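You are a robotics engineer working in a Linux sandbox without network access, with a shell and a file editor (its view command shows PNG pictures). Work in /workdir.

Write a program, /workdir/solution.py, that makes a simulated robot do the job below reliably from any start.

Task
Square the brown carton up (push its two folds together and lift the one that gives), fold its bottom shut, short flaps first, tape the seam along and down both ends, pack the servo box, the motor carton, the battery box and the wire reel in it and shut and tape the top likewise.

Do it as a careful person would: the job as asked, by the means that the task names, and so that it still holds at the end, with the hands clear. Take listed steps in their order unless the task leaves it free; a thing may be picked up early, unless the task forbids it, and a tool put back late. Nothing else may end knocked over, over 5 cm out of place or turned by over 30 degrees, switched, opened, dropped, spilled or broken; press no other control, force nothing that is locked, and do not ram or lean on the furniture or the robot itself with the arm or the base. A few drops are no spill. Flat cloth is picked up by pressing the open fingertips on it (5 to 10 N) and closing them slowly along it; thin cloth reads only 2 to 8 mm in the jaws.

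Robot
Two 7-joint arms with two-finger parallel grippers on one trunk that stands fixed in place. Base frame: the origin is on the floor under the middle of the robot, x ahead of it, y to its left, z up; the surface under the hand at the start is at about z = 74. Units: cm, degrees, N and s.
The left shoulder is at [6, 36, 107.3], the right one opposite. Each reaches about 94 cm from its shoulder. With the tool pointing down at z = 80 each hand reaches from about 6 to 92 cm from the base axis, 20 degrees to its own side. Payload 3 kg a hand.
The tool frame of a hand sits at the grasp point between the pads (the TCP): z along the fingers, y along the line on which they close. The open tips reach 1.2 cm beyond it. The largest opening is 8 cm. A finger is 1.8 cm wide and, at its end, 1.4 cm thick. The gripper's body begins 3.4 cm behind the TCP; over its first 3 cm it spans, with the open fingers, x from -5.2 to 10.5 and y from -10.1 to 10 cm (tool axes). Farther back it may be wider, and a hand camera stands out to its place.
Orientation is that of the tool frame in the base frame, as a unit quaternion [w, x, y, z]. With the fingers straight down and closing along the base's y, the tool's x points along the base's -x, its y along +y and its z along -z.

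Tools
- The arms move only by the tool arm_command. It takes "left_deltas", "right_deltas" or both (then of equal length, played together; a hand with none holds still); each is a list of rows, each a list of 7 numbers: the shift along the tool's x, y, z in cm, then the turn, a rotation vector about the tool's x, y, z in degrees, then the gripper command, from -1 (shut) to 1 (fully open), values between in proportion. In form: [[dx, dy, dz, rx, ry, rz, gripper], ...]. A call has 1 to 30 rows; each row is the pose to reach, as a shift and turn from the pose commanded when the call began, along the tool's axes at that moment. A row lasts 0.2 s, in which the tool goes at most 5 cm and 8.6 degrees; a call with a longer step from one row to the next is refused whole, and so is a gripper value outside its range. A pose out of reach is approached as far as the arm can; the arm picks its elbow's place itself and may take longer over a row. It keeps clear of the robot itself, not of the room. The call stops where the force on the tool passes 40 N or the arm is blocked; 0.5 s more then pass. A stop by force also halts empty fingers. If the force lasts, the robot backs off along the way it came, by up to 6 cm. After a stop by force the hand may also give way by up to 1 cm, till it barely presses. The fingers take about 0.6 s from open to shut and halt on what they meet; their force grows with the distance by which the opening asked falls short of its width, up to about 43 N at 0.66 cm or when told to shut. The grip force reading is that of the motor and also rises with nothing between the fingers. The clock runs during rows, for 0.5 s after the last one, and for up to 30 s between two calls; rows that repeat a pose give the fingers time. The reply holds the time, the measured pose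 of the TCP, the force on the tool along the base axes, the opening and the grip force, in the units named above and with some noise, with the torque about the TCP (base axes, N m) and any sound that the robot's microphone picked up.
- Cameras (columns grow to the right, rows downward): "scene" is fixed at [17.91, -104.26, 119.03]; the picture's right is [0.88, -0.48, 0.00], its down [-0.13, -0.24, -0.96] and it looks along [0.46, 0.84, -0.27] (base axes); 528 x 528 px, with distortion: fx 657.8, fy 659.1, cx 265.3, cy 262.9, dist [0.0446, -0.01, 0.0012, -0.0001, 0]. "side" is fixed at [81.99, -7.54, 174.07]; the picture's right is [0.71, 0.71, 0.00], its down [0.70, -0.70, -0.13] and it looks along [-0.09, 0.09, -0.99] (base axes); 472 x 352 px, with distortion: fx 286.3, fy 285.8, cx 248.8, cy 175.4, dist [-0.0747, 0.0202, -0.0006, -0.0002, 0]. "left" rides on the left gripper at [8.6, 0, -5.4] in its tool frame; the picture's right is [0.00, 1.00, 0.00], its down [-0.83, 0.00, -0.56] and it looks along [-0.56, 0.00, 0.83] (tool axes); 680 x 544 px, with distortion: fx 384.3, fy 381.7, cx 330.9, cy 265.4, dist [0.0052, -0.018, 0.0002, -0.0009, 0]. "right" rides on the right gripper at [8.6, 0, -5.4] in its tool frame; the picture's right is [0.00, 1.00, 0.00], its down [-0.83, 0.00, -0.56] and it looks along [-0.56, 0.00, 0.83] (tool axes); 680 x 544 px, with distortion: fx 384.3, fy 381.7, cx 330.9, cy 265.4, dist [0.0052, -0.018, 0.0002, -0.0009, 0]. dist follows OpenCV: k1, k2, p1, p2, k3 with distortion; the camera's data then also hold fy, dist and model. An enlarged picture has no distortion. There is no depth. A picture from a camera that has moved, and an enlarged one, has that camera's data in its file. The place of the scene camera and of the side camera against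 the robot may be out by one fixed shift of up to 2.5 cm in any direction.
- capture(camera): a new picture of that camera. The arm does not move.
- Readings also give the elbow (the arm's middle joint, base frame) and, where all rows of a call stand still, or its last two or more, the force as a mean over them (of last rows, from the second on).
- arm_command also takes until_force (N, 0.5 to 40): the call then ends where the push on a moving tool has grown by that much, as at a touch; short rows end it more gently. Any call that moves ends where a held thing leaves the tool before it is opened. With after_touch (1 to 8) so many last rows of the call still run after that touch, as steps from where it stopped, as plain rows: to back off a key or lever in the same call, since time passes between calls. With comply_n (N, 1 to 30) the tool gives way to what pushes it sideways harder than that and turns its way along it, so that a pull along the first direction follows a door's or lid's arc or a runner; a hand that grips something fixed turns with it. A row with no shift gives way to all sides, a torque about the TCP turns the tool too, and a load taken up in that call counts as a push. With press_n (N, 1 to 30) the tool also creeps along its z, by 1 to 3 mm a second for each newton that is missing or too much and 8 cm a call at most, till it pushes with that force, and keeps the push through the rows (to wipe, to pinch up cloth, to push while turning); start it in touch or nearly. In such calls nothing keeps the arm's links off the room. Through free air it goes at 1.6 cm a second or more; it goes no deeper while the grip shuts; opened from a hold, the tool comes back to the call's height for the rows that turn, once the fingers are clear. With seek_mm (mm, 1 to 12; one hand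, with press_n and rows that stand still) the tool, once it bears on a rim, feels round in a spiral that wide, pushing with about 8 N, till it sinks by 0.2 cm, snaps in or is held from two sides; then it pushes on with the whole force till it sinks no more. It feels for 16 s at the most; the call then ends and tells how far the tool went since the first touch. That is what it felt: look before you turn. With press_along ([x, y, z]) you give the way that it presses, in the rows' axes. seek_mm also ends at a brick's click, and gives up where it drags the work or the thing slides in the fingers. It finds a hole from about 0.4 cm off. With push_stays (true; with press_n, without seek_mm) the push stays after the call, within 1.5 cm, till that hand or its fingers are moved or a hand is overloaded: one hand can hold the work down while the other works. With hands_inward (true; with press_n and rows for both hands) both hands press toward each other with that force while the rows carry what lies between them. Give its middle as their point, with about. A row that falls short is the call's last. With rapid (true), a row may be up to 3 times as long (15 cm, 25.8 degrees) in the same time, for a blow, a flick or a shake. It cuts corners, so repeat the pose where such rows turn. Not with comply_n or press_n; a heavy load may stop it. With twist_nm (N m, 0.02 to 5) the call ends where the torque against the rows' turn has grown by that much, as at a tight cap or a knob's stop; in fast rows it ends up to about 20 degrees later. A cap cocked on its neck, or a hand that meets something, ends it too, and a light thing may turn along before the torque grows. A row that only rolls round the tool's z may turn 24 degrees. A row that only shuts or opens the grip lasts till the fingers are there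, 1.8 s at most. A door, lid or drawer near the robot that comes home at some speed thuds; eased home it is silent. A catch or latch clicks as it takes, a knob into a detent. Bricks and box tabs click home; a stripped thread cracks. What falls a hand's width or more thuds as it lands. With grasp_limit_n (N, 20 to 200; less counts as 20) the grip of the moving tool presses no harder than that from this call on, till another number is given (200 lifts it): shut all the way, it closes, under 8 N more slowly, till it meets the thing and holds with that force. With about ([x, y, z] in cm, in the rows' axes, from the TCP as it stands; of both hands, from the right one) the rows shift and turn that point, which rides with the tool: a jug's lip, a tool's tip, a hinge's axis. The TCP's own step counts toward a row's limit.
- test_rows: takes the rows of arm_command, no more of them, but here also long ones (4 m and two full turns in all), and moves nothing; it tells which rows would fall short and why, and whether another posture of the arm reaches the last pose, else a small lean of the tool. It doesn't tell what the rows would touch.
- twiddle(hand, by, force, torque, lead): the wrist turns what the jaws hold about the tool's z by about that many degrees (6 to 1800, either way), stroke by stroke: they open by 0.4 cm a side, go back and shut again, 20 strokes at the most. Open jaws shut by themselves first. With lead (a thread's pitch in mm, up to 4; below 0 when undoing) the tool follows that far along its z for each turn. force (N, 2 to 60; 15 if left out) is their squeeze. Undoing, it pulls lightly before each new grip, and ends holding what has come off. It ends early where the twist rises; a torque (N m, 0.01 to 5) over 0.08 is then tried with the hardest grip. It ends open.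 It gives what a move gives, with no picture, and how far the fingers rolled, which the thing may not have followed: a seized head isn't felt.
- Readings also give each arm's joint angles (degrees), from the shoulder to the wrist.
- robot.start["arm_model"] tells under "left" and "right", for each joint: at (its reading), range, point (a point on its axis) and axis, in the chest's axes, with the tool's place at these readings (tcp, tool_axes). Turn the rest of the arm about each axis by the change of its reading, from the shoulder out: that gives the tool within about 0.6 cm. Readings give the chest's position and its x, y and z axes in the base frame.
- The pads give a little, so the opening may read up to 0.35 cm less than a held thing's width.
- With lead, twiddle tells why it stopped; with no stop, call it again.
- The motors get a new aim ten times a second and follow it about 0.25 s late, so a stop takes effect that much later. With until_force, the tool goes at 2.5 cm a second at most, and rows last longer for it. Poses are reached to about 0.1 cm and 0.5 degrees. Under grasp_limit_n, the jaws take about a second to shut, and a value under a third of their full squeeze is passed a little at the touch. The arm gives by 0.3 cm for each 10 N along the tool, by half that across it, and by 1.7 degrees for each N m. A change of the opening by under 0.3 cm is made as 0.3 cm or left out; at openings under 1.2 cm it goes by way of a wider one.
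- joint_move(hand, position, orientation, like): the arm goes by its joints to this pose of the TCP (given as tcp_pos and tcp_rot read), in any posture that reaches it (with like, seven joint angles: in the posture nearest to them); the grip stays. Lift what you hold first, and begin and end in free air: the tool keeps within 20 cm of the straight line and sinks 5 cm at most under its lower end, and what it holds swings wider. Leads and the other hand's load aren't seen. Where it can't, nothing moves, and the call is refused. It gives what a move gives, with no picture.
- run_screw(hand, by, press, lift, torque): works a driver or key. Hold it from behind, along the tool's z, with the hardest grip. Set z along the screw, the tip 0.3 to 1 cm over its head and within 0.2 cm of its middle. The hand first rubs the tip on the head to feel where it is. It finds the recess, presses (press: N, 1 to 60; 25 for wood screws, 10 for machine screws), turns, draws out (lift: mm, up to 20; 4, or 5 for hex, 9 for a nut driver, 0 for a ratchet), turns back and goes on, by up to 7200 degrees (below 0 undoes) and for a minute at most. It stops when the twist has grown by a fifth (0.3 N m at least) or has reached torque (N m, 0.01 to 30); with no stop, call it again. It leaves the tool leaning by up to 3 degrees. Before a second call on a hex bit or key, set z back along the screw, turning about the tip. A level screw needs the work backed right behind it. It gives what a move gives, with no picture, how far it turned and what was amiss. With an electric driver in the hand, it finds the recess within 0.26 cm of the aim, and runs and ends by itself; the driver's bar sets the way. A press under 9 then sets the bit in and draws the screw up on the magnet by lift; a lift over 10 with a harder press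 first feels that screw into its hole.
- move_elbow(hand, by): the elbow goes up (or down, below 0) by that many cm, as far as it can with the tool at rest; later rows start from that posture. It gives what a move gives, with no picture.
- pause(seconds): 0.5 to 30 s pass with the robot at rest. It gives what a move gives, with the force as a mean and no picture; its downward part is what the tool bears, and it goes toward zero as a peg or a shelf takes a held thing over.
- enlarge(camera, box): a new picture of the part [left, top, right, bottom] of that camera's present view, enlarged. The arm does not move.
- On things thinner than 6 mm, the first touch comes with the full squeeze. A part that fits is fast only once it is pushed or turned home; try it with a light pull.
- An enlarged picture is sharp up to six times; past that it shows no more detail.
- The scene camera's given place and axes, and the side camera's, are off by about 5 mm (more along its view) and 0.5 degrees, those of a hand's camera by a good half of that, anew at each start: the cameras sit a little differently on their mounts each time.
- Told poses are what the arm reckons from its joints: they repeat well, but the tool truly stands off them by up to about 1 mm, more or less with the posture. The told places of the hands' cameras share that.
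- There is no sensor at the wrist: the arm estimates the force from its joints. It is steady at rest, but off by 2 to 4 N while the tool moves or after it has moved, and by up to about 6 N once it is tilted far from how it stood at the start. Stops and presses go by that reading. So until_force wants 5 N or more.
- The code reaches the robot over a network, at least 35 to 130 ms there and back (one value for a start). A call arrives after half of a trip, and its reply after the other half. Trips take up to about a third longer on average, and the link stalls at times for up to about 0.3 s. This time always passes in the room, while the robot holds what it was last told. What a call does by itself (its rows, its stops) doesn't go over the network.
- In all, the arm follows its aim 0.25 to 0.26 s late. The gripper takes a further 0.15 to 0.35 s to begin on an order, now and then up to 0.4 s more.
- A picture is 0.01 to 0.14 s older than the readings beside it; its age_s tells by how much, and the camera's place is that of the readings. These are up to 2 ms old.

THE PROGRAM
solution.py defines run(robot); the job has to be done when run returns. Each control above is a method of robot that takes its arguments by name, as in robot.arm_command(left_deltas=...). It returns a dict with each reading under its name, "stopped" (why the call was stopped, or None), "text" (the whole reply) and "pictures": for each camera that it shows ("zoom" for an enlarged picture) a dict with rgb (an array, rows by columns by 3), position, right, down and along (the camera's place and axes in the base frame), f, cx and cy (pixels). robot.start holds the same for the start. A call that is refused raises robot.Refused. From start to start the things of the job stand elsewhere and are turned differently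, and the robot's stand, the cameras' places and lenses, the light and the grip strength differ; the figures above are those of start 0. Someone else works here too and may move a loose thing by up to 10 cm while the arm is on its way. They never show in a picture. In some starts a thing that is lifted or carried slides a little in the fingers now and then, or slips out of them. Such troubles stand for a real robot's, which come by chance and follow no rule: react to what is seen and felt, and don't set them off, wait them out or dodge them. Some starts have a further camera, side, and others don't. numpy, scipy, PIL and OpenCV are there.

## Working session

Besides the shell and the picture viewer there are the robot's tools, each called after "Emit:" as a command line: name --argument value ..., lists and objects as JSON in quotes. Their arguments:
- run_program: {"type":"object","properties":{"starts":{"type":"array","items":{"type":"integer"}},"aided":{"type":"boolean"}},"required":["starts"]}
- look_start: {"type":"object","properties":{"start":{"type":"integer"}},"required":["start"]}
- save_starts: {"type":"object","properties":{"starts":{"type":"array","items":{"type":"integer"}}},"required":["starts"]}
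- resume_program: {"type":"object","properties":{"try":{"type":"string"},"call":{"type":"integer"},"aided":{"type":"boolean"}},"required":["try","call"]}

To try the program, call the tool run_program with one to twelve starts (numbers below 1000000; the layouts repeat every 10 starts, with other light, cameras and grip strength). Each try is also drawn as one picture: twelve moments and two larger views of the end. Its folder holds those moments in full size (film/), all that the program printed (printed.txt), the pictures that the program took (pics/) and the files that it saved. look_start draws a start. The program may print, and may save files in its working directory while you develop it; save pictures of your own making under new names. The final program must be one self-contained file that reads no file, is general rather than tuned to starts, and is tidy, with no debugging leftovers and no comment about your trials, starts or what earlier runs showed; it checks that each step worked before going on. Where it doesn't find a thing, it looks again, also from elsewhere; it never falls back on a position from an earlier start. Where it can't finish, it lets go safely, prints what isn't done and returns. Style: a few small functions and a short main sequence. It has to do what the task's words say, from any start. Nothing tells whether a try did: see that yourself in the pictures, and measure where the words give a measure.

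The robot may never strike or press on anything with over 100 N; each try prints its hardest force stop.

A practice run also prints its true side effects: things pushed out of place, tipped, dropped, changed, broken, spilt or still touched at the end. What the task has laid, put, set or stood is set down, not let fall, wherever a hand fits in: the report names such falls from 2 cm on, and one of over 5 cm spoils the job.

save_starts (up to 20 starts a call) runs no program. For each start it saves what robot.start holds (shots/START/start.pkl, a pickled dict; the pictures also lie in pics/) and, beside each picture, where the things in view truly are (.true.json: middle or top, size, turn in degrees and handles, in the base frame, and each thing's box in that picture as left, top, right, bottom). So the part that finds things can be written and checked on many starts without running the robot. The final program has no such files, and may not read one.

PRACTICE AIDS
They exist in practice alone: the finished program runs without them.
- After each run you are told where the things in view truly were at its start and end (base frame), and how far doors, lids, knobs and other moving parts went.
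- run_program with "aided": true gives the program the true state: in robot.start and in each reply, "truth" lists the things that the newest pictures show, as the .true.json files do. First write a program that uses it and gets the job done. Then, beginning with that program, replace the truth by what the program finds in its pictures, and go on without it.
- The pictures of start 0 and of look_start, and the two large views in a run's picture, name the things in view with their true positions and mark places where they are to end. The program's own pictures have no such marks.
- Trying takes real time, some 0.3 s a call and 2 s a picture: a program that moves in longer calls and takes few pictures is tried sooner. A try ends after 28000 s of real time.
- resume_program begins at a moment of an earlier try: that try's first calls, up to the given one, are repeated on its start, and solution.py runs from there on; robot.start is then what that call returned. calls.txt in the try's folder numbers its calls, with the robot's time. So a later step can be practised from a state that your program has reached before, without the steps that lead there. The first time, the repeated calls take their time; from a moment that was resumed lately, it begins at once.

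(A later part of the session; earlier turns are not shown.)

```bash
cd /workdir && grep -v "rest:\|withdraw\|find_thing" runs/048_start49/detail.txt | cut -c1-170 | awk '/== tape the top/,0' | head -60;  grep -v "rest:\|withdraw\|find_thing" runs/048_start55/detail.txt | cut -c1-200 | awk '/== fold the short top/,0' | head -24
```

```text
== tape the top
  fit61 card [63.88 -5.97 68.68 91.47 96.48 43.6  42.76] overlap 0.962 (0.9s)
  fit62 gun [ 68.62 -43.    -6.34] overlap 0.936 (0.1s)
  fit63 gun [ 68.55 -43.03  -6.46] overlap 0.942 (0.2s)
   MOVED red tape gun [ 50.   -0.7 106.9] -> [ 68.6 -43.1  76.9] -7.0 0
   ERR tape gun [-0.06  0.06  0.  ] yaw 0.5
  #373 t608 take_gun:723  r[ 64.7 -44.4  84. ] F[-1  1  0] g6.0
  fit64 gun [-0.37  0.07] overlap 0.922 (0.1s)
  #375 t611 take_gun:725  r[ 64.8 -44.5  76.9] F[0 0 1] g6.0
  #376 t612 take_gun:726  r[ 64.8 -44.5  76.9] F[-2  1  3] g2.19 G45
  #377 t615 tape:741  r[ 62.7 -44.4  90.9] F[ 1 -1 -6] g2.19 G44
  #378 t619 tape:743  r[ 64. -38. 108.] F[0 4 1] g0.0 G31 stopped=stopped in row 18 (right hand): the held thing left the tool; the commanded pose is now the measured one
  #379 t625 tape:747  r[ 64.8 -44.5  79.9] F[ 0 -1  1] g0.0 G30
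  #380 t627 tape:748  r[ 64.8 -44.5  76.7] F[0 0 1] g0.0 G30
  #381 t628 tape:749  r[ 64.8 -44.5  76.7] F[0 0 0] g5.92
  #382 t629 tape:750  r[ 64.7 -44.5  91.9] F[0 0 0] g5.92
tape the top: stopped in row 18 (right hand): the held thing left the tool; the commanded pose is now the measured one
  fit65 card [63.66 -5.42 70.17 91.17 85.35 44.73 43.65] overlap 0.947 (0.5s)
  fit66 gun [  69.9   -20.94 -161.13] overlap 0.901 (0.1s)
  fit67 gun [  69.93  -20.84 -160.85] overlap 0.956 (0.2s)
   MOVED red tape gun [ 68.6 -43.1  76.9] -> [ 69.9 -20.7  76.9] -161.0 0
   ERR tape gun [0.01 0.15 0.  ] yaw 0.1
  #400 t653 take_gun:723  r[ 73.  -17.7  85.8] F[-3 -1  6] g6.03 stopped=stopped in row 19 (right hand): the force on the tool passed its limit at 40 N (the readings are 
tape the top: stopped in row 19 (right hand): the force on the tool passed its limit at 40 N (the readings are from after the stop); the commanded pose is now the measure
  fit68 card [63.42 -4.53 72.4  91.12 92.34 44.05 43.59] overlap 0.947 (0.7s)
   MOVED servo box [65.2 -1.7 76.1] -> [64.8 -0.8 76. ] -108.0 0
   MOVED motor carton [62.7 -8.9 75.8] -> [62.5 -8.  75.8] 72.0 0
   MOVED battery box [62.5 -9.2 78.9] -> [62.4 -8.3 78.9] 72.0 0
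   MOVED wire reel [65.3 -2.1 79.4] -> [64.9 -1.2 79.3] 165.0 0
  fit69 gun [  69.88  -21.09 -161.48] overlap 0.901 (0.2s)
  fit70 gun [  69.98  -20.9  -160.97] overlap 0.956 (0.1s)
   ERR tape gun [-0.04  0.12  0.  ] yaw 1.0
  #418 t680 take_gun:723  r[ 73.1 -17.7  85.6] F[-3  0 30] g6.01
  fit71 gun [0.3  0.06] overlap 0.930 (0.1s)
  #420 t681 take_gun:725  r[ 73.4 -17.8  85.8] F[-2 -1  9] g5.98 stopped=stopped in row 1 (right hand): the force on the tool passed its limit at 45 N (the readings are f
tape the top: the way to the gun's handle is blocked
  fit72 card [63.02 -3.75 74.94 91.68 96.93 44.15 45.08] overlap 0.953 (0.9s)
   MOVED servo box [64.8 -0.8 76. ] -> [64.4 -0.1 76. ] -105.0 0
   MOVED wire reel [64.9 -1.2 79.3] -> [64.5 -0.5 79.3] 167.0 0
  fit73 gun [  69.86  -21.07 -161.51] overlap 0.905 (0.1s)
  fit74 gun [  69.94  -20.96 -161.27] overlap 0.957 (0.1s)
   ERR tape gun [0.01 0.17 0.  ] yaw 0.7
  #438 t710 take_gun:723  r[ 73.  -18.2  85.2] F[-4 -3 26] g5.97
  fit75 gun [0.31 0.18] overlap 0.942 (0.1s)
  #440 t712 take_gun:725  r[ 73.1 -18.4  82.6] F[2 0 2] g5.98 stopped=stopped in row 1 (right hand): the force on the tool changed by as much as was asked; the commanded 
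tape the top: the way to the gun's handle is blocked
  fit76 card [62.43 -2.4  77.02 91.71 96.55 44.18 45.09] overlap 0.954 (1.0s)
   MOVED servo box [64.4 -0.1 76. ] -> [63.7  1.1 76. ] -103.0 0
   MOVED motor carton [62.3 -7.4 75.8] -> [62.  -6.3 75.8] 76.0 0
   MOVED battery box [62.2 -7.7 78.9] -> [61.9 -6.7 78.9] 76.0 0
   MOVED wire reel [64.5 -0.5 79.3] -> [64.1  0.4 79.3] 169.0 0
  fit77 gun [  69.89  -21.16 -161.24] overlap 0.899 (0.2s)
  fit78 gun [  69.93  -20.96 -161.39] overlap 0.954 (0.1s)
   ERR tape gun [0.02 0.16 0.  ] yaw 0.6
  #458 t739 take_gun:723  r[ 72.7 -18.1  84. ] F[0 0 2] g5.98
  fit79 gun [0.39 0.18] overlap 0.934 (0.1s)
  #460 t742 take_gun:725  r[ 72.8 -17.9  81.1] F[0 4 5] g5.98 stopped=stopped in row 2 (right hand): the force on the tool changed by as much as was asked; the commanded 
tape the top: the way to the gun's handle is blocked
Not done: tape the top
== fold the short top flaps
  fit57 card [ 63.91  -3.8   69.64  90.31 -35.49 -70.73 -69.37] overlap 0.944 (0.7s)
  #337 t543 fold_shorts:560  l[45.8  2.9 88.4] F[ 0 -1  2] g1.99 r[ 81.9 -10.5  88.5] F[-2  0 -2] g1.99
  #338 t548 fold_shorts:561  l[51.7  0.6 81.5] F[ 3 -1  8] g8.0 r[76.1 -8.2 81.3] F[-3  1  2] g8.0
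  #339 t554 fold_shorts:562 pause l[51.7  0.7 81.5] F[ 3 -1  7] g8.0 r[76.1 -8.2 81.3] F[-3  1  2] g8.0
  #340 t556 fold_shorts:563  l[53.   0.2 96.3] F[ 0 -1  0] g7.98 r[74.8 -7.8 96.3] F[ 0 -2 -2] g8.0
  fit58 card [ 64.71  -4.07  69.56  90.31 110.64 -69.75 -69.75] overlap 0.952 (0.7s)
   MOVED servo box [65.3  0.  76.1] -> [66.3 -0.4 76.1] 69.0 0
   MOVED motor carton [62.7 -7.1 75.8] -> [63.6 -7.5 75.8] -110.0 0
   MOVED battery box [62.8 -6.9 78.9] -> [63.7 -7.3 78.9] -110.0 0
   MOVED wire reel [65.2 -0.1 79.4] -> [66.2 -0.5 79.4] 93.0 0
== fold the long top flaps
  fit59 card [ 64.71  -4.06  69.63  90.15 109.91 -69.8  -69.6 ] overlap 0.952 (0.9s)
  #350 t566 fold_longs:601  l[70.1 10.3 84.3] F[-1 -2  0] g4.98 r[ 59.4 -18.4  84.3] F[ 0 -2 -1] g5.0
  #351 t568 fold_longs:603  l[68.4  5.8 90.2] F[0 1 0] g5.0 r[ 60.8 -14.5  89.8] F[-1 -4 -2] g5.02
  #352 t570 fold_longs:603  l[66.8  1.5 90.6] F[1 3 1] g4.98 r[ 60.8 -14.5  89.8] F[-1 -3 -2] g5.0
  #353 t572 fold_longs:603  l[66.2 -0.2 88.5] F[3 4 2] g4.98 r[ 60.4 -15.6  88.9] F[-1 -4  1] g5.0
  #354 t573 fold_longs:603  l[65.9 -1.1 86.8] F[-1  0 12] g4.98 r[ 60.  -16.8  88. ] F[ 0 -1 -1] g5.0
  #355 t574 fold_longs:603  l[65.8 -1.3 86.5] F[-4  1 23] g4.98 r[ 60.  -16.7  88. ] F[ 0 -1  0] g5.0
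  #356 t578 fold_longs:603  l[65.9 -1.2 86.4] F[-1  1 21] g5.0 r[63.3 -7.9 88.5] F[-11 -12  20] g5.0
  #357 t579 fold_longs:603  l[66.1 -1.1 86.7] F[-1  1  6] g4.96 r[63.5 -7.6 88.2] F[ 0 -1  0] g5.0 stopped=stopped in row 3 (right hand): the force on the tool passed its limit at 47 N (the readings a
fold the long top flaps: stopped in row 3 (right hand): the force on the tool passed its limit at 47 N (the readings are from after the stop); the commanded pose is now the measured one
  fit60 card [63.24 -8.16 70.3  90.15 74.61 14.6  14.51] overlap 0.957 (1.0s)
   MOVED servo box [66.3 -0.4 76.1] -> [64.8 -4.4 76.1] 69.0 0
```

```bash
cd /workdir && ls && wc -l dev/main.py
```

```text
__pycache__
dev
pics
runs
shots
solution.py
start0
tmp
854 dev/main.py
```

```bash
cd /workdir && sed -n 1,430p dev/main.py
```

```text
"""Squares up a flat carton, shuts and tapes its bottom, packs four parts and shuts and tapes its top.

Units are cm, degrees and N. Poses are 4 x 4 matrices. The carton's own frame has its origin in the
middle of the walls, x across the seam, y along the seam and z through the tube.
"""
from collections import namedtuple
from contextlib import suppress
from functools import partial

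import cv2
import numpy as np
from numpy.linalg import inv, norm
from scipy.optimize import minimize
from scipy.spatial.transform import Rotation

X, Y, Z = np.eye(3)
HANDS = ("left", "right")
SIDES = (1, -1)
TABLE = 74.0
TRIES = 5

LONG, SHORT, CARD, FLAP = 22.0, 15.0, 0.35, 7.4
SHORT_HINGE, LONG_HINGE = 4.65, 5.1
TOP = LONG_HINGE + CARD / 2
ON_FLAPS = 12.6
WORK_X, WORK_YAW = 64.5, 70
SHOULDER = {"left": np.array([6, 36, 107.3]), "right": np.array([6, -36, 107.3])}
POSTURE = {"left": [20, 0, 0, 100, 10, 73, -56], "right": [9, -5, 0, 106, 11, 75, -68],
           "pinch": [20, 5, 30, 145, -110, 70, 70]}

TIP, TIP_EDGE, CAMERA = (0, 0, 1.2), (0.9, 0, 1.2), (8.6, 0, -5.4)
ROLLER, ROLLER_RADIUS = (14.15, -5.05, 0), 1.2
HANDLE, HANDLE_WIDTH = (-3.6, -1.85, 0), 2.2

# Hue range and range of colour strength, after white balance.
LABELLED = {"orange": (45, 80, 0.3, 9), "red": (-15, 25, 0.3, 9), "green": (130, 170, 0.2, 9), "blue": (-160, -100, 0.2, 9)}
COLOURS = {"card": (35, 90, 0.19, 0.6), "gun": (-15, 25, 0.22, 9), **LABELLED}

# The parts go in two stacks. edge: where a part's outer end lies across the carton; bed: the height it
# rests on; grip_tilt and tilt: how far the hand is tilted to take it and to set it down.
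Part = namedtuple("Part", "name colour size edge bed grip_tilt tilt")
PARTS = [Part("servo box", "blue", (6.2, 4.4, 3.4), 7.3, 0.8, 10, 22),
         Part("motor carton", "green", (7.2, 4.0, 3.0), -7.4, 0.5, 18, 26),
         Part("battery box", "orange", (6.4, 3.6, 3.2), -6.8, 3.5, 10, 14),
         Part("wire reel", "red", (5.0, 5.0, 3.2), 6.5, 4.2, 10, 14)]


class Stuck(Exception):
    """A step did not work."""


def expect(fine, trouble):
    if not fine:
        raise Stuck(trouble)


# ---------------------------------------------------------------- geometry

def rot(axis, angle):
    return Rotation.from_rotvec(np.multiply(axis, angle), degrees=True).as_matrix()


def rotvec(matrix):
    return Rotation.from_matrix(matrix[:3, :3]).as_rotvec(degrees=True)


def down(yaw):
    """Fingers straight down; at yaw 0 the camera is on the robot's side and looks ahead."""
    return rot(Z, yaw) @ np.diag([-1.0, 1.0, -1.0])


def pose(position=(0, 0, 0), turn=np.eye(3)):
    matrix = np.eye(4)
    matrix[:3, :3], matrix[:3, 3] = turn, position
    return matrix


def placed(position, turn, point):
    """The pose, turned so, whose own point lies at the position."""
    return pose(position - turn @ point, turn)


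def raised(frame, height):
    return pose(height * Z) @ frame


def carried(frame, points):
    return np.asarray(points) @ frame[:3, :3].T + frame[:3, 3]


def blend(a, b, share):
    position = (1 - share) * a[:3, 3] + share * b[:3, 3]
    return pose(position, a[:3, :3] @ rot(rotvec(inv(a) @ b), share))


def apart(a, b):
    """Distance and angle between two poses."""
    return np.array([norm(a[:3, 3] - b[:3, 3]), norm(rotvec(inv(a) @ b))])


def yaw_of(frame):
    return np.degrees(np.arctan2(frame[1, 0], frame[0, 0]))


def in_reach(hand, goal, pivot=TIP):
    """The goal, leant about a point of the tool as far as it takes to bring the wrist within the arm's reach."""
    spot = carried(goal, pivot)
    axis = np.cross(spot - SHOULDER[hand], Z)
    for angle in np.arange(0, 40, 0.5):
        leant = placed(spot, rot(axis / norm(axis), angle) @ goal[:3, :3], pivot)
        x, y, z = carried(inv(leant), SHOULDER[hand])
        if np.hypot(np.hypot(x, y) - 8.8, z + 21) < 70:
            break
    return leant


# ---------------------------------------------------------------- arms

class Arms:
    """Keeps track of the commanded poses and turns way points into rows."""

    def __init__(self, robot):
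        self.robot, self.now, self.sounds = robot, dict(robot.start), []
        self.aim = {hand: self.tcp(hand) for hand in HANDS}
        self.gap = dict.fromkeys(HANDS, 8.0)
        self.camera_offset = {hand: np.zeros(3) for hand in HANDS}

    def call(self, control, **arguments):
        try:
            reply = getattr(self.robot, control)(**arguments)
        except self.robot.Refused as refusal:
            raise Stuck(f"{control} was refused: {refusal}")
        self.now.update(reply)
        self.sounds += str(reply.get("heard", "")).split(", ")
        return reply

    def tcp(self, hand):
        turn = Rotation.from_quat(np.roll(self.now[hand + "_tcp_rot"], -1))
        return pose(self.now[hand + "_tcp_pos"], turn.as_matrix())

    def force(self, hand):
        return np.array(self.now[hand + "_force"])

    def opening(self, hand):
        return self.now[hand + "_finger_gap"]

    def view(self, hand):
        return View(self.call("capture", camera=hand)["pictures"][hand], self.aim[hand][:3, :3] @ self.camera_offset[hand])

    def follow(self, hands, way, gap=None, step=4.0, turn=7.5, **options):
        """Takes the hands along a way: for each point of it, one pose a hand. Tells whether a touch ended it."""
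        rows, start = [], [self.aim[hand] for hand in hands]
        for goal, opening in zip(way, np.broadcast_to(gap, len(way))):
            goal = list(map(in_reach, hands, goal))
            count = int(max(np.max(apart(a, b) / (step, turn)) for a, b in zip(start, goal))) + 1
            rows += [[blend(a, b, (i + 1) / count) for a, b in zip(start, goal)] + [opening] for i in range(count)]
            start = goal
        return any(self.play(hands, rows[i:i + 30], options) for i in range(0, len(rows), 30))

    def play(self, hands, rows, options):
        deltas = {hand + "_deltas": [] for hand in hands}
        for *goals, opening in rows:
            for hand, goal in zip(hands, goals):
                self.gap[hand] = self.gap[hand] if opening is None else opening
                shift = inv(self.aim[hand]) @ goal
                deltas[hand + "_deltas"].append(np.r_[shift[:3, 3], rotvec(shift), self.gap[hand] / 4 - 1].tolist())
        reply = self.call("arm_command", **deltas, **options)
        cut_short = reply["stopped"] or "out of reach" in reply["text"]
        for hand, goal in zip(hands, rows[-1]):
            distance = apart(goal, self.tcp(hand))[0]
            astray = distance > 0.3 + 0.08 * norm(self.force(hand))
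            self.aim[hand] = self.tcp(hand) if cut_short or astray else goal
        if reply["stopped"]:
            expect("until_force" in options, reply["stopped"])
            return True
        expect(all(apart(goal, self.aim[hand])[0] < 2 for hand, goal in zip(hands, rows[-1])), "a pose is out of reach")
        return False

    def both(self, *way, **options):
        return self.follow(HANDS, way, **options)

    def move(self, hand, *way, **options):
        return self.follow([hand], [[goal] for goal in way], **options)

    def grip(self, hand, gap, **options):
        self.move(hand, self.aim[hand], gap=gap, **options)

    def settle(self, hand, goal, posture):
        """Goes to the goal by the joints, to end in a known posture."""
        quaternion = np.roll(Rotation.from_matrix(goal[:3, :3]).as_quat(), 1)
        self.call("joint_move", hand=hand, position=goal[:3, 3].tolist(), orientation=quaternion.tolist(), like=posture)
        self.aim[hand] = goal

    def tuck(self):
        """Swings the left elbow in, away from the wall, while the hand stays."""
        joints = self.now["left_joint angles"]
        self.settle("left", self.aim["left"], [42, joints[1], -42, *joints[3:]])


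# ---------------------------------------------------------------- seeing

class View:
    """A picture of a hand camera, white-balanced and split into hue and colour strength."""

    def __init__(self, picture, offset):
        lens = np.array([[picture["f"], 0, picture["cx"]], [0, picture.get("fy", picture["f"]), picture["cy"]], [0, 0, 1]])
        rgb = cv2.undistort(picture["rgb"], lens, np.array(picture.get("dist", np.zeros(5))))
        red, green, blue = cv2.split(np.log(cv2.GaussianBlur(np.float32(rgb), (0, 0), 1) + 8))
        tint = red - green + 1j * (green - blue)
        grey = abs(tint) < 0.22
        tint -= np.median(tint.real[grey]) + 1j * np.median(tint.imag[grey])
        self.hue, self.strength, self.brightness = np.angle(tint, deg=True), abs(tint), green
        self.eye = picture["position"] + offset
        self.matrix = lens @ np.array([picture["right"], picture["down"], picture["along"]])

    def mask(self, colour):
        low, high, weak, strong = COLOURS[colour]
        return (low < self.hue) & (self.hue < high) & (weak < self.strength) & (self.strength < strong)

    def evidence(self, colour, solids):
        """1 where a thing of that colour shows near the solids, 0 on what may hide the carton, -1 elsewhere."""
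        shown, coloured = self.mask(colour), self.strength > 0.3
        behind = self.brightness[(cv2.dilate(self.outline(solids), np.ones((51, 51))) > 0) & ~coloured]
        if colour in LABELLED and behind.size:
            shown |= self.brightness > np.percentile(behind, 40) + 0.38
        return np.where(shown, 1, np.where(coloured & (colour == "card"), 0, -1)).astype(np.float32)

    def pixels(self, points):
        rays = (points - self.eye) @ self.matrix.T
        return rays[..., :2] / np.maximum(rays[..., 2:], 1)

    def outline(self, solids):
        """The pixels that these convex solids cover."""
        image = np.zeros(self.hue.shape, np.uint8)
        for solid in solids:
            cv2.fillConvexPoly(image, cv2.convexHull(np.int32(16 * self.pixels(solid))), 1, shift=4)
        return image

    def blob(self, colour, spot, radius):
        """The points, at the height of the spot, of the largest patch of the colour around it."""
        mask = self.mask(colour) if colour == "card" else self.mask(colour) & ~self.mask("card")
        mask = cv2.morphologyEx(np.uint8(mask), cv2.MORPH_OPEN, np.ones((3, 3)))
        _, labels = cv2.connectedComponents(cv2.dilate(mask, np.ones((11, 11))))
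        rays = np.column_stack([columns, rows, np.ones_like(rows)]) @ inv(self.matrix).T
        points = self.eye + rays * (spot[2] - self.eye[2]) / np.minimum(rays[:, 2:], -1e-3)
        near = norm(points - spot, axis=1) < radius
        labels = labels[rows, columns]
        return points[near & (labels == np.bincount(labels[near], minlength=1).argmax())]


def fit(views, colour, shape, guesses, steps):
    """Finds the numbers for which shape(*numbers) covers the colour best. Returns them and the overlap, 0 to 1."""
    evidence = [view.evidence(colour, shape(*guesses[0])) for view in views]
    smooth = [cv2.GaussianBlur(image, (0, 0), 1.5) for image in evidence]

    def misfit(scaled):
        solids = shape(*scaled * steps)
        return -sum(cv2.sumElems(image * view.outline(solids))[0] for view, image in zip(views, smooth))

    best = min(np.divide(guesses, steps), key=misfit)
    for size in (2, -1, 0.5):
        for axis in np.eye(len(steps)):
            best = min((best + jump * axis for jump in (0, -1, 1, -3, 3, -6, 6)), key=misfit)
        simplex = best + size * np.eye(len(steps) + 1, len(steps), -1)
        best = minimize(misfit, best, method="Nelder-Mead",
                        options={"initial_simplex": simplex, "xatol": 0.03, "fatol": np.inf}).x
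    shared = either = 1
    for view, image in zip(views, evidence):
        inside = view.outline(shape(*best * steps))
        around = cv2.dilate(inside, np.ones((31, 31))) > inside
        shared += np.sum((image > 0) & (inside > 0))
        either += np.sum((image != 0) & (inside > 0)) + np.sum((image > 0) & around)
    return best * steps, shared / (either + 200)


def block(size, middle=(0, 0, 0)):
    return middle + np.array([(x, y, z) for x in SIDES for y in SIDES for z in SIDES]) * size / 2


def drum(size, middle=(0, 0, 0)):
    ring = np.exp(2j * np.pi * np.arange(24) / 24)
    return middle + np.array([(p.real, p.imag, z) for p in ring for z in SIDES]) * size / 2


def carton_shape(corner, lower=0, shorts=0, left=0, right=0):
    """The carton's twelve panels, given the angle of its corners and how far the lower and the upper flaps are folded in."""
    along, across = LONG / 2 * Y, SHORT / 2 * rot(Z, corner - 90) @ X
    walls = [(along, -across, SHORT_HINGE, shorts), (-along, across, SHORT_HINGE, shorts),
             (across, along, LONG_HINGE, left), (-across, -along, LONG_HINGE, right)]
    panels, low = [], np.radians(lower)
    for middle, edge, hinge, high in walls:
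        out, high = np.cross(edge, Z) / norm(edge), np.radians(high)
        profile = middle + out * CARD / 2 + [-hinge * Z - FLAP * (np.cos(low) * Z + np.sin(low) * out), -hinge * Z,
                                             hinge * Z, hinge * Z + FLAP * (np.cos(high) * Z - np.sin(high) * out)]
        for i, inset in enumerate((0.5, 0, 0.5)):
            half = edge * (1 - inset / norm(edge))
            panels.append(np.vstack([profile[i:i + 2] + half, profile[i:i + 2] - half]))
    return np.array(panels)


def viewpoint(hand, target, distance, tilt, yaw=75):
    """A pose in which the hand's camera, facing inward, has the target in the clear upper part of its picture."""
    focus = CAMERA + distance * rot(Y, -21) @ Z
    return in_reach(hand, placed(target, down(-yaw if hand == "left" else yaw) @ rot(Y, tilt), focus), focus)


# ---------------------------------------------------------------- finding

Carton = namedtuple("Carton", "frame corner shorts longs views")


def rest(arms, place):
    """Takes the hands to where their cameras see the place from both sides."""
    homes = [viewpoint(hand, place + 8 * Z, 51, -12) for hand in HANDS]
    if any(apart(home, arms.aim[hand]).max() > 0.01 for hand, home in zip(HANDS, homes)):
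        arms.both(homes, gap=8)
        for hand, home in zip(HANDS, homes):
            arms.settle(hand, home, POSTURE[hand])


def find_carton(arms, place, shape, guesses, steps):
    """Fits shape(x, y, ...) to the carton; where it does not fit, looks again from elsewhere."""
    for shift in (0, 10, -10):
        spot = place + shift * Y
        rest(arms, spot)
        views = [arms.view(hand) for hand in HANDS]
        points = np.vstack([view.blob("card", spot + 6 * Z, 32) for view in views])
        if len(points) > 5000:
            x, y, _ = points.mean(axis=0)
            numbers, overlap = fit(views, "card", shape, [(x, y, *guess) for guess in guesses], (1, 1, *steps))
            if overlap > 0.88:
                return numbers, views
    raise Stuck("the carton is not seen lying or standing as it should")


def lying_shape(corner):
    """The carton on a long wall, flat or open, in a frame on the table under its middle, x along the tube."""
    height = CARD + SHORT / 2 * abs(np.sin(np.radians(corner)))
    return carried(pose(height * Z, rot(Y, -90)), carton_shape(corner))


def find_lying(arms, place):
    def shape(x, y, yaw, corner):
        return carried(pose((x, y, TABLE), rot(Z, yaw)), lying_shape(corner))

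    guesses = [(yaw, corner) for yaw in range(-30, 31, 15) for corner in (3, 45, 90)]
    (x, y, yaw, corner), views = find_carton(arms, place, shape, guesses, (3, 4))
    return Carton(pose((x, y, TABLE), rot(Z, yaw)), corner, 0, 0, views)


def find_standing(arms, place, height):
    """The carton upright with its middle at that height: on its open flaps, or on its shut bottom."""
    def shape(x, y, yaw, corner, *upper):
        frame = pose((x, y, TABLE + height), rot(Z, yaw))
        return carried(frame, carton_shape(corner, 0 if height == ON_FLAPS else 90, *np.minimum(upper, 90)))

    flaps = [(0, 0), (80, 0), (80, 50), (-15, -65), (80, -65)]
    guesses = [(WORK_YAW + yaw, 90, shorts, longs, longs) for yaw in (-20, 0, 20) for shorts, longs in flaps]
    (x, y, yaw, corner, shorts, *longs), views = find_carton(arms, place, shape, guesses, (3, 3, 8, 8, 8))
    return Carton(pose((x, y, TABLE + height), rot(Z, yaw)), corner, shorts, longs, views)


def find_thing(arms, hand, name, colour, solids, spots, distance):
    """Searches round the spots, at their height, in turn and takes a last look from right above the thing."""
    for spot in np.array(spots):
        def shape(x, y, turn):
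            return [carried(pose((x, y, spot[2]), rot(Z, turn)), solid) for solid in solids]

        for height in (45, distance, distance, distance):
            arms.move(hand, viewpoint(hand, spot, height, 17), gap=8)
            view = arms.view(hand)
            points = view.blob(colour, spot, height / 2)
            if len(points) < 100:
                break
            guesses = [(*(points.mean(axis=0) - rot(Z, turn) @ solid.mean(axis=0))[:2], turn)
                       for solid in solids for turn in range(-180, 180, 10)]
            (x, y, turn), overlap = fit([view], colour, shape, guesses, (0.5, 0.5, 5))
            if height == distance and overlap > 0.6 and norm((x, y) - spot[:2]) < 2.5:
                return pose((x, y, spot[2]), rot(Z, turn))
            spot = np.array([x, y, spot[2]])
    raise Stuck(f"the {name} is not found")


def shift_of(arms, hands, colour, solids, frame):
    """How far a thing now shows from where it was found."""
    def shape(x, y):
        return [carried(frame, solid) + (x, y, 0) for solid in solids]

    shift, overlap = fit([arms.view(hand) for hand in hands], colour, shape, [(0, 0)], (0.4, 0.4))
    expect(overlap > 0.4, "a thing is no longer where it was found")
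    return shift


def calibrate(arms, hand, colour, solids, frame, distance):
    """Looks at a thing from two sides, which shows how far the camera sits off its told place."""
    shifts, turns = [], []
    for yaw in (60, 180):
        arms.move(hand, viewpoint(hand, frame[:3, 3], distance, 17, yaw))
        shifts.append(shift_of(arms, [hand], colour, solids, frame))
        turns.append(arms.aim[hand][:2, :2])
    offset = np.linalg.solve(turns[0] - turns[1], shifts[1] - shifts[0])
    expect(norm(offset) < 1, "two looks at a thing disagree")
    arms.camera_offset[hand][:2] += offset
    print("OFFSET", hand, offset)


def gun_solids():
    """The red pieces of the tape gun: its handle and the face of its hub."""
    return [block((13, 2.1, 3.1), (-8.8, -1.85, 0)), drum((7.3, 7.3, 0), (3.7, 0.85, 2.45))]


def find_gun(arms):
    spots = [(x, y, TABLE + 2.9) for x, y in ((72, -38), (66, -55), (72, -22))]
    return find_thing(arms, "right", "tape gun", "gun", gun_solids(), spots, 32)


def part_solid(part):
    return (drum if part.name == "wire reel" else block)(part.size)


def find_part(arms, part):
    spots = [(x, y, TABLE + 0.4 + part.size[2] / 2) for x, y in ((74, 32), (64, 28), (74, 12), (62, 14))]
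    return find_thing(arms, "left", part.name, part.colour, [part_solid(part)], spots, 22)


def survey(arms):
    """Calibrates the hand cameras. Returns a work place with room between the tape gun and the parts."""
    gun = find_gun(arms)
    calibrate(arms, "right", "gun", gun_solids(), gun, 32)
```

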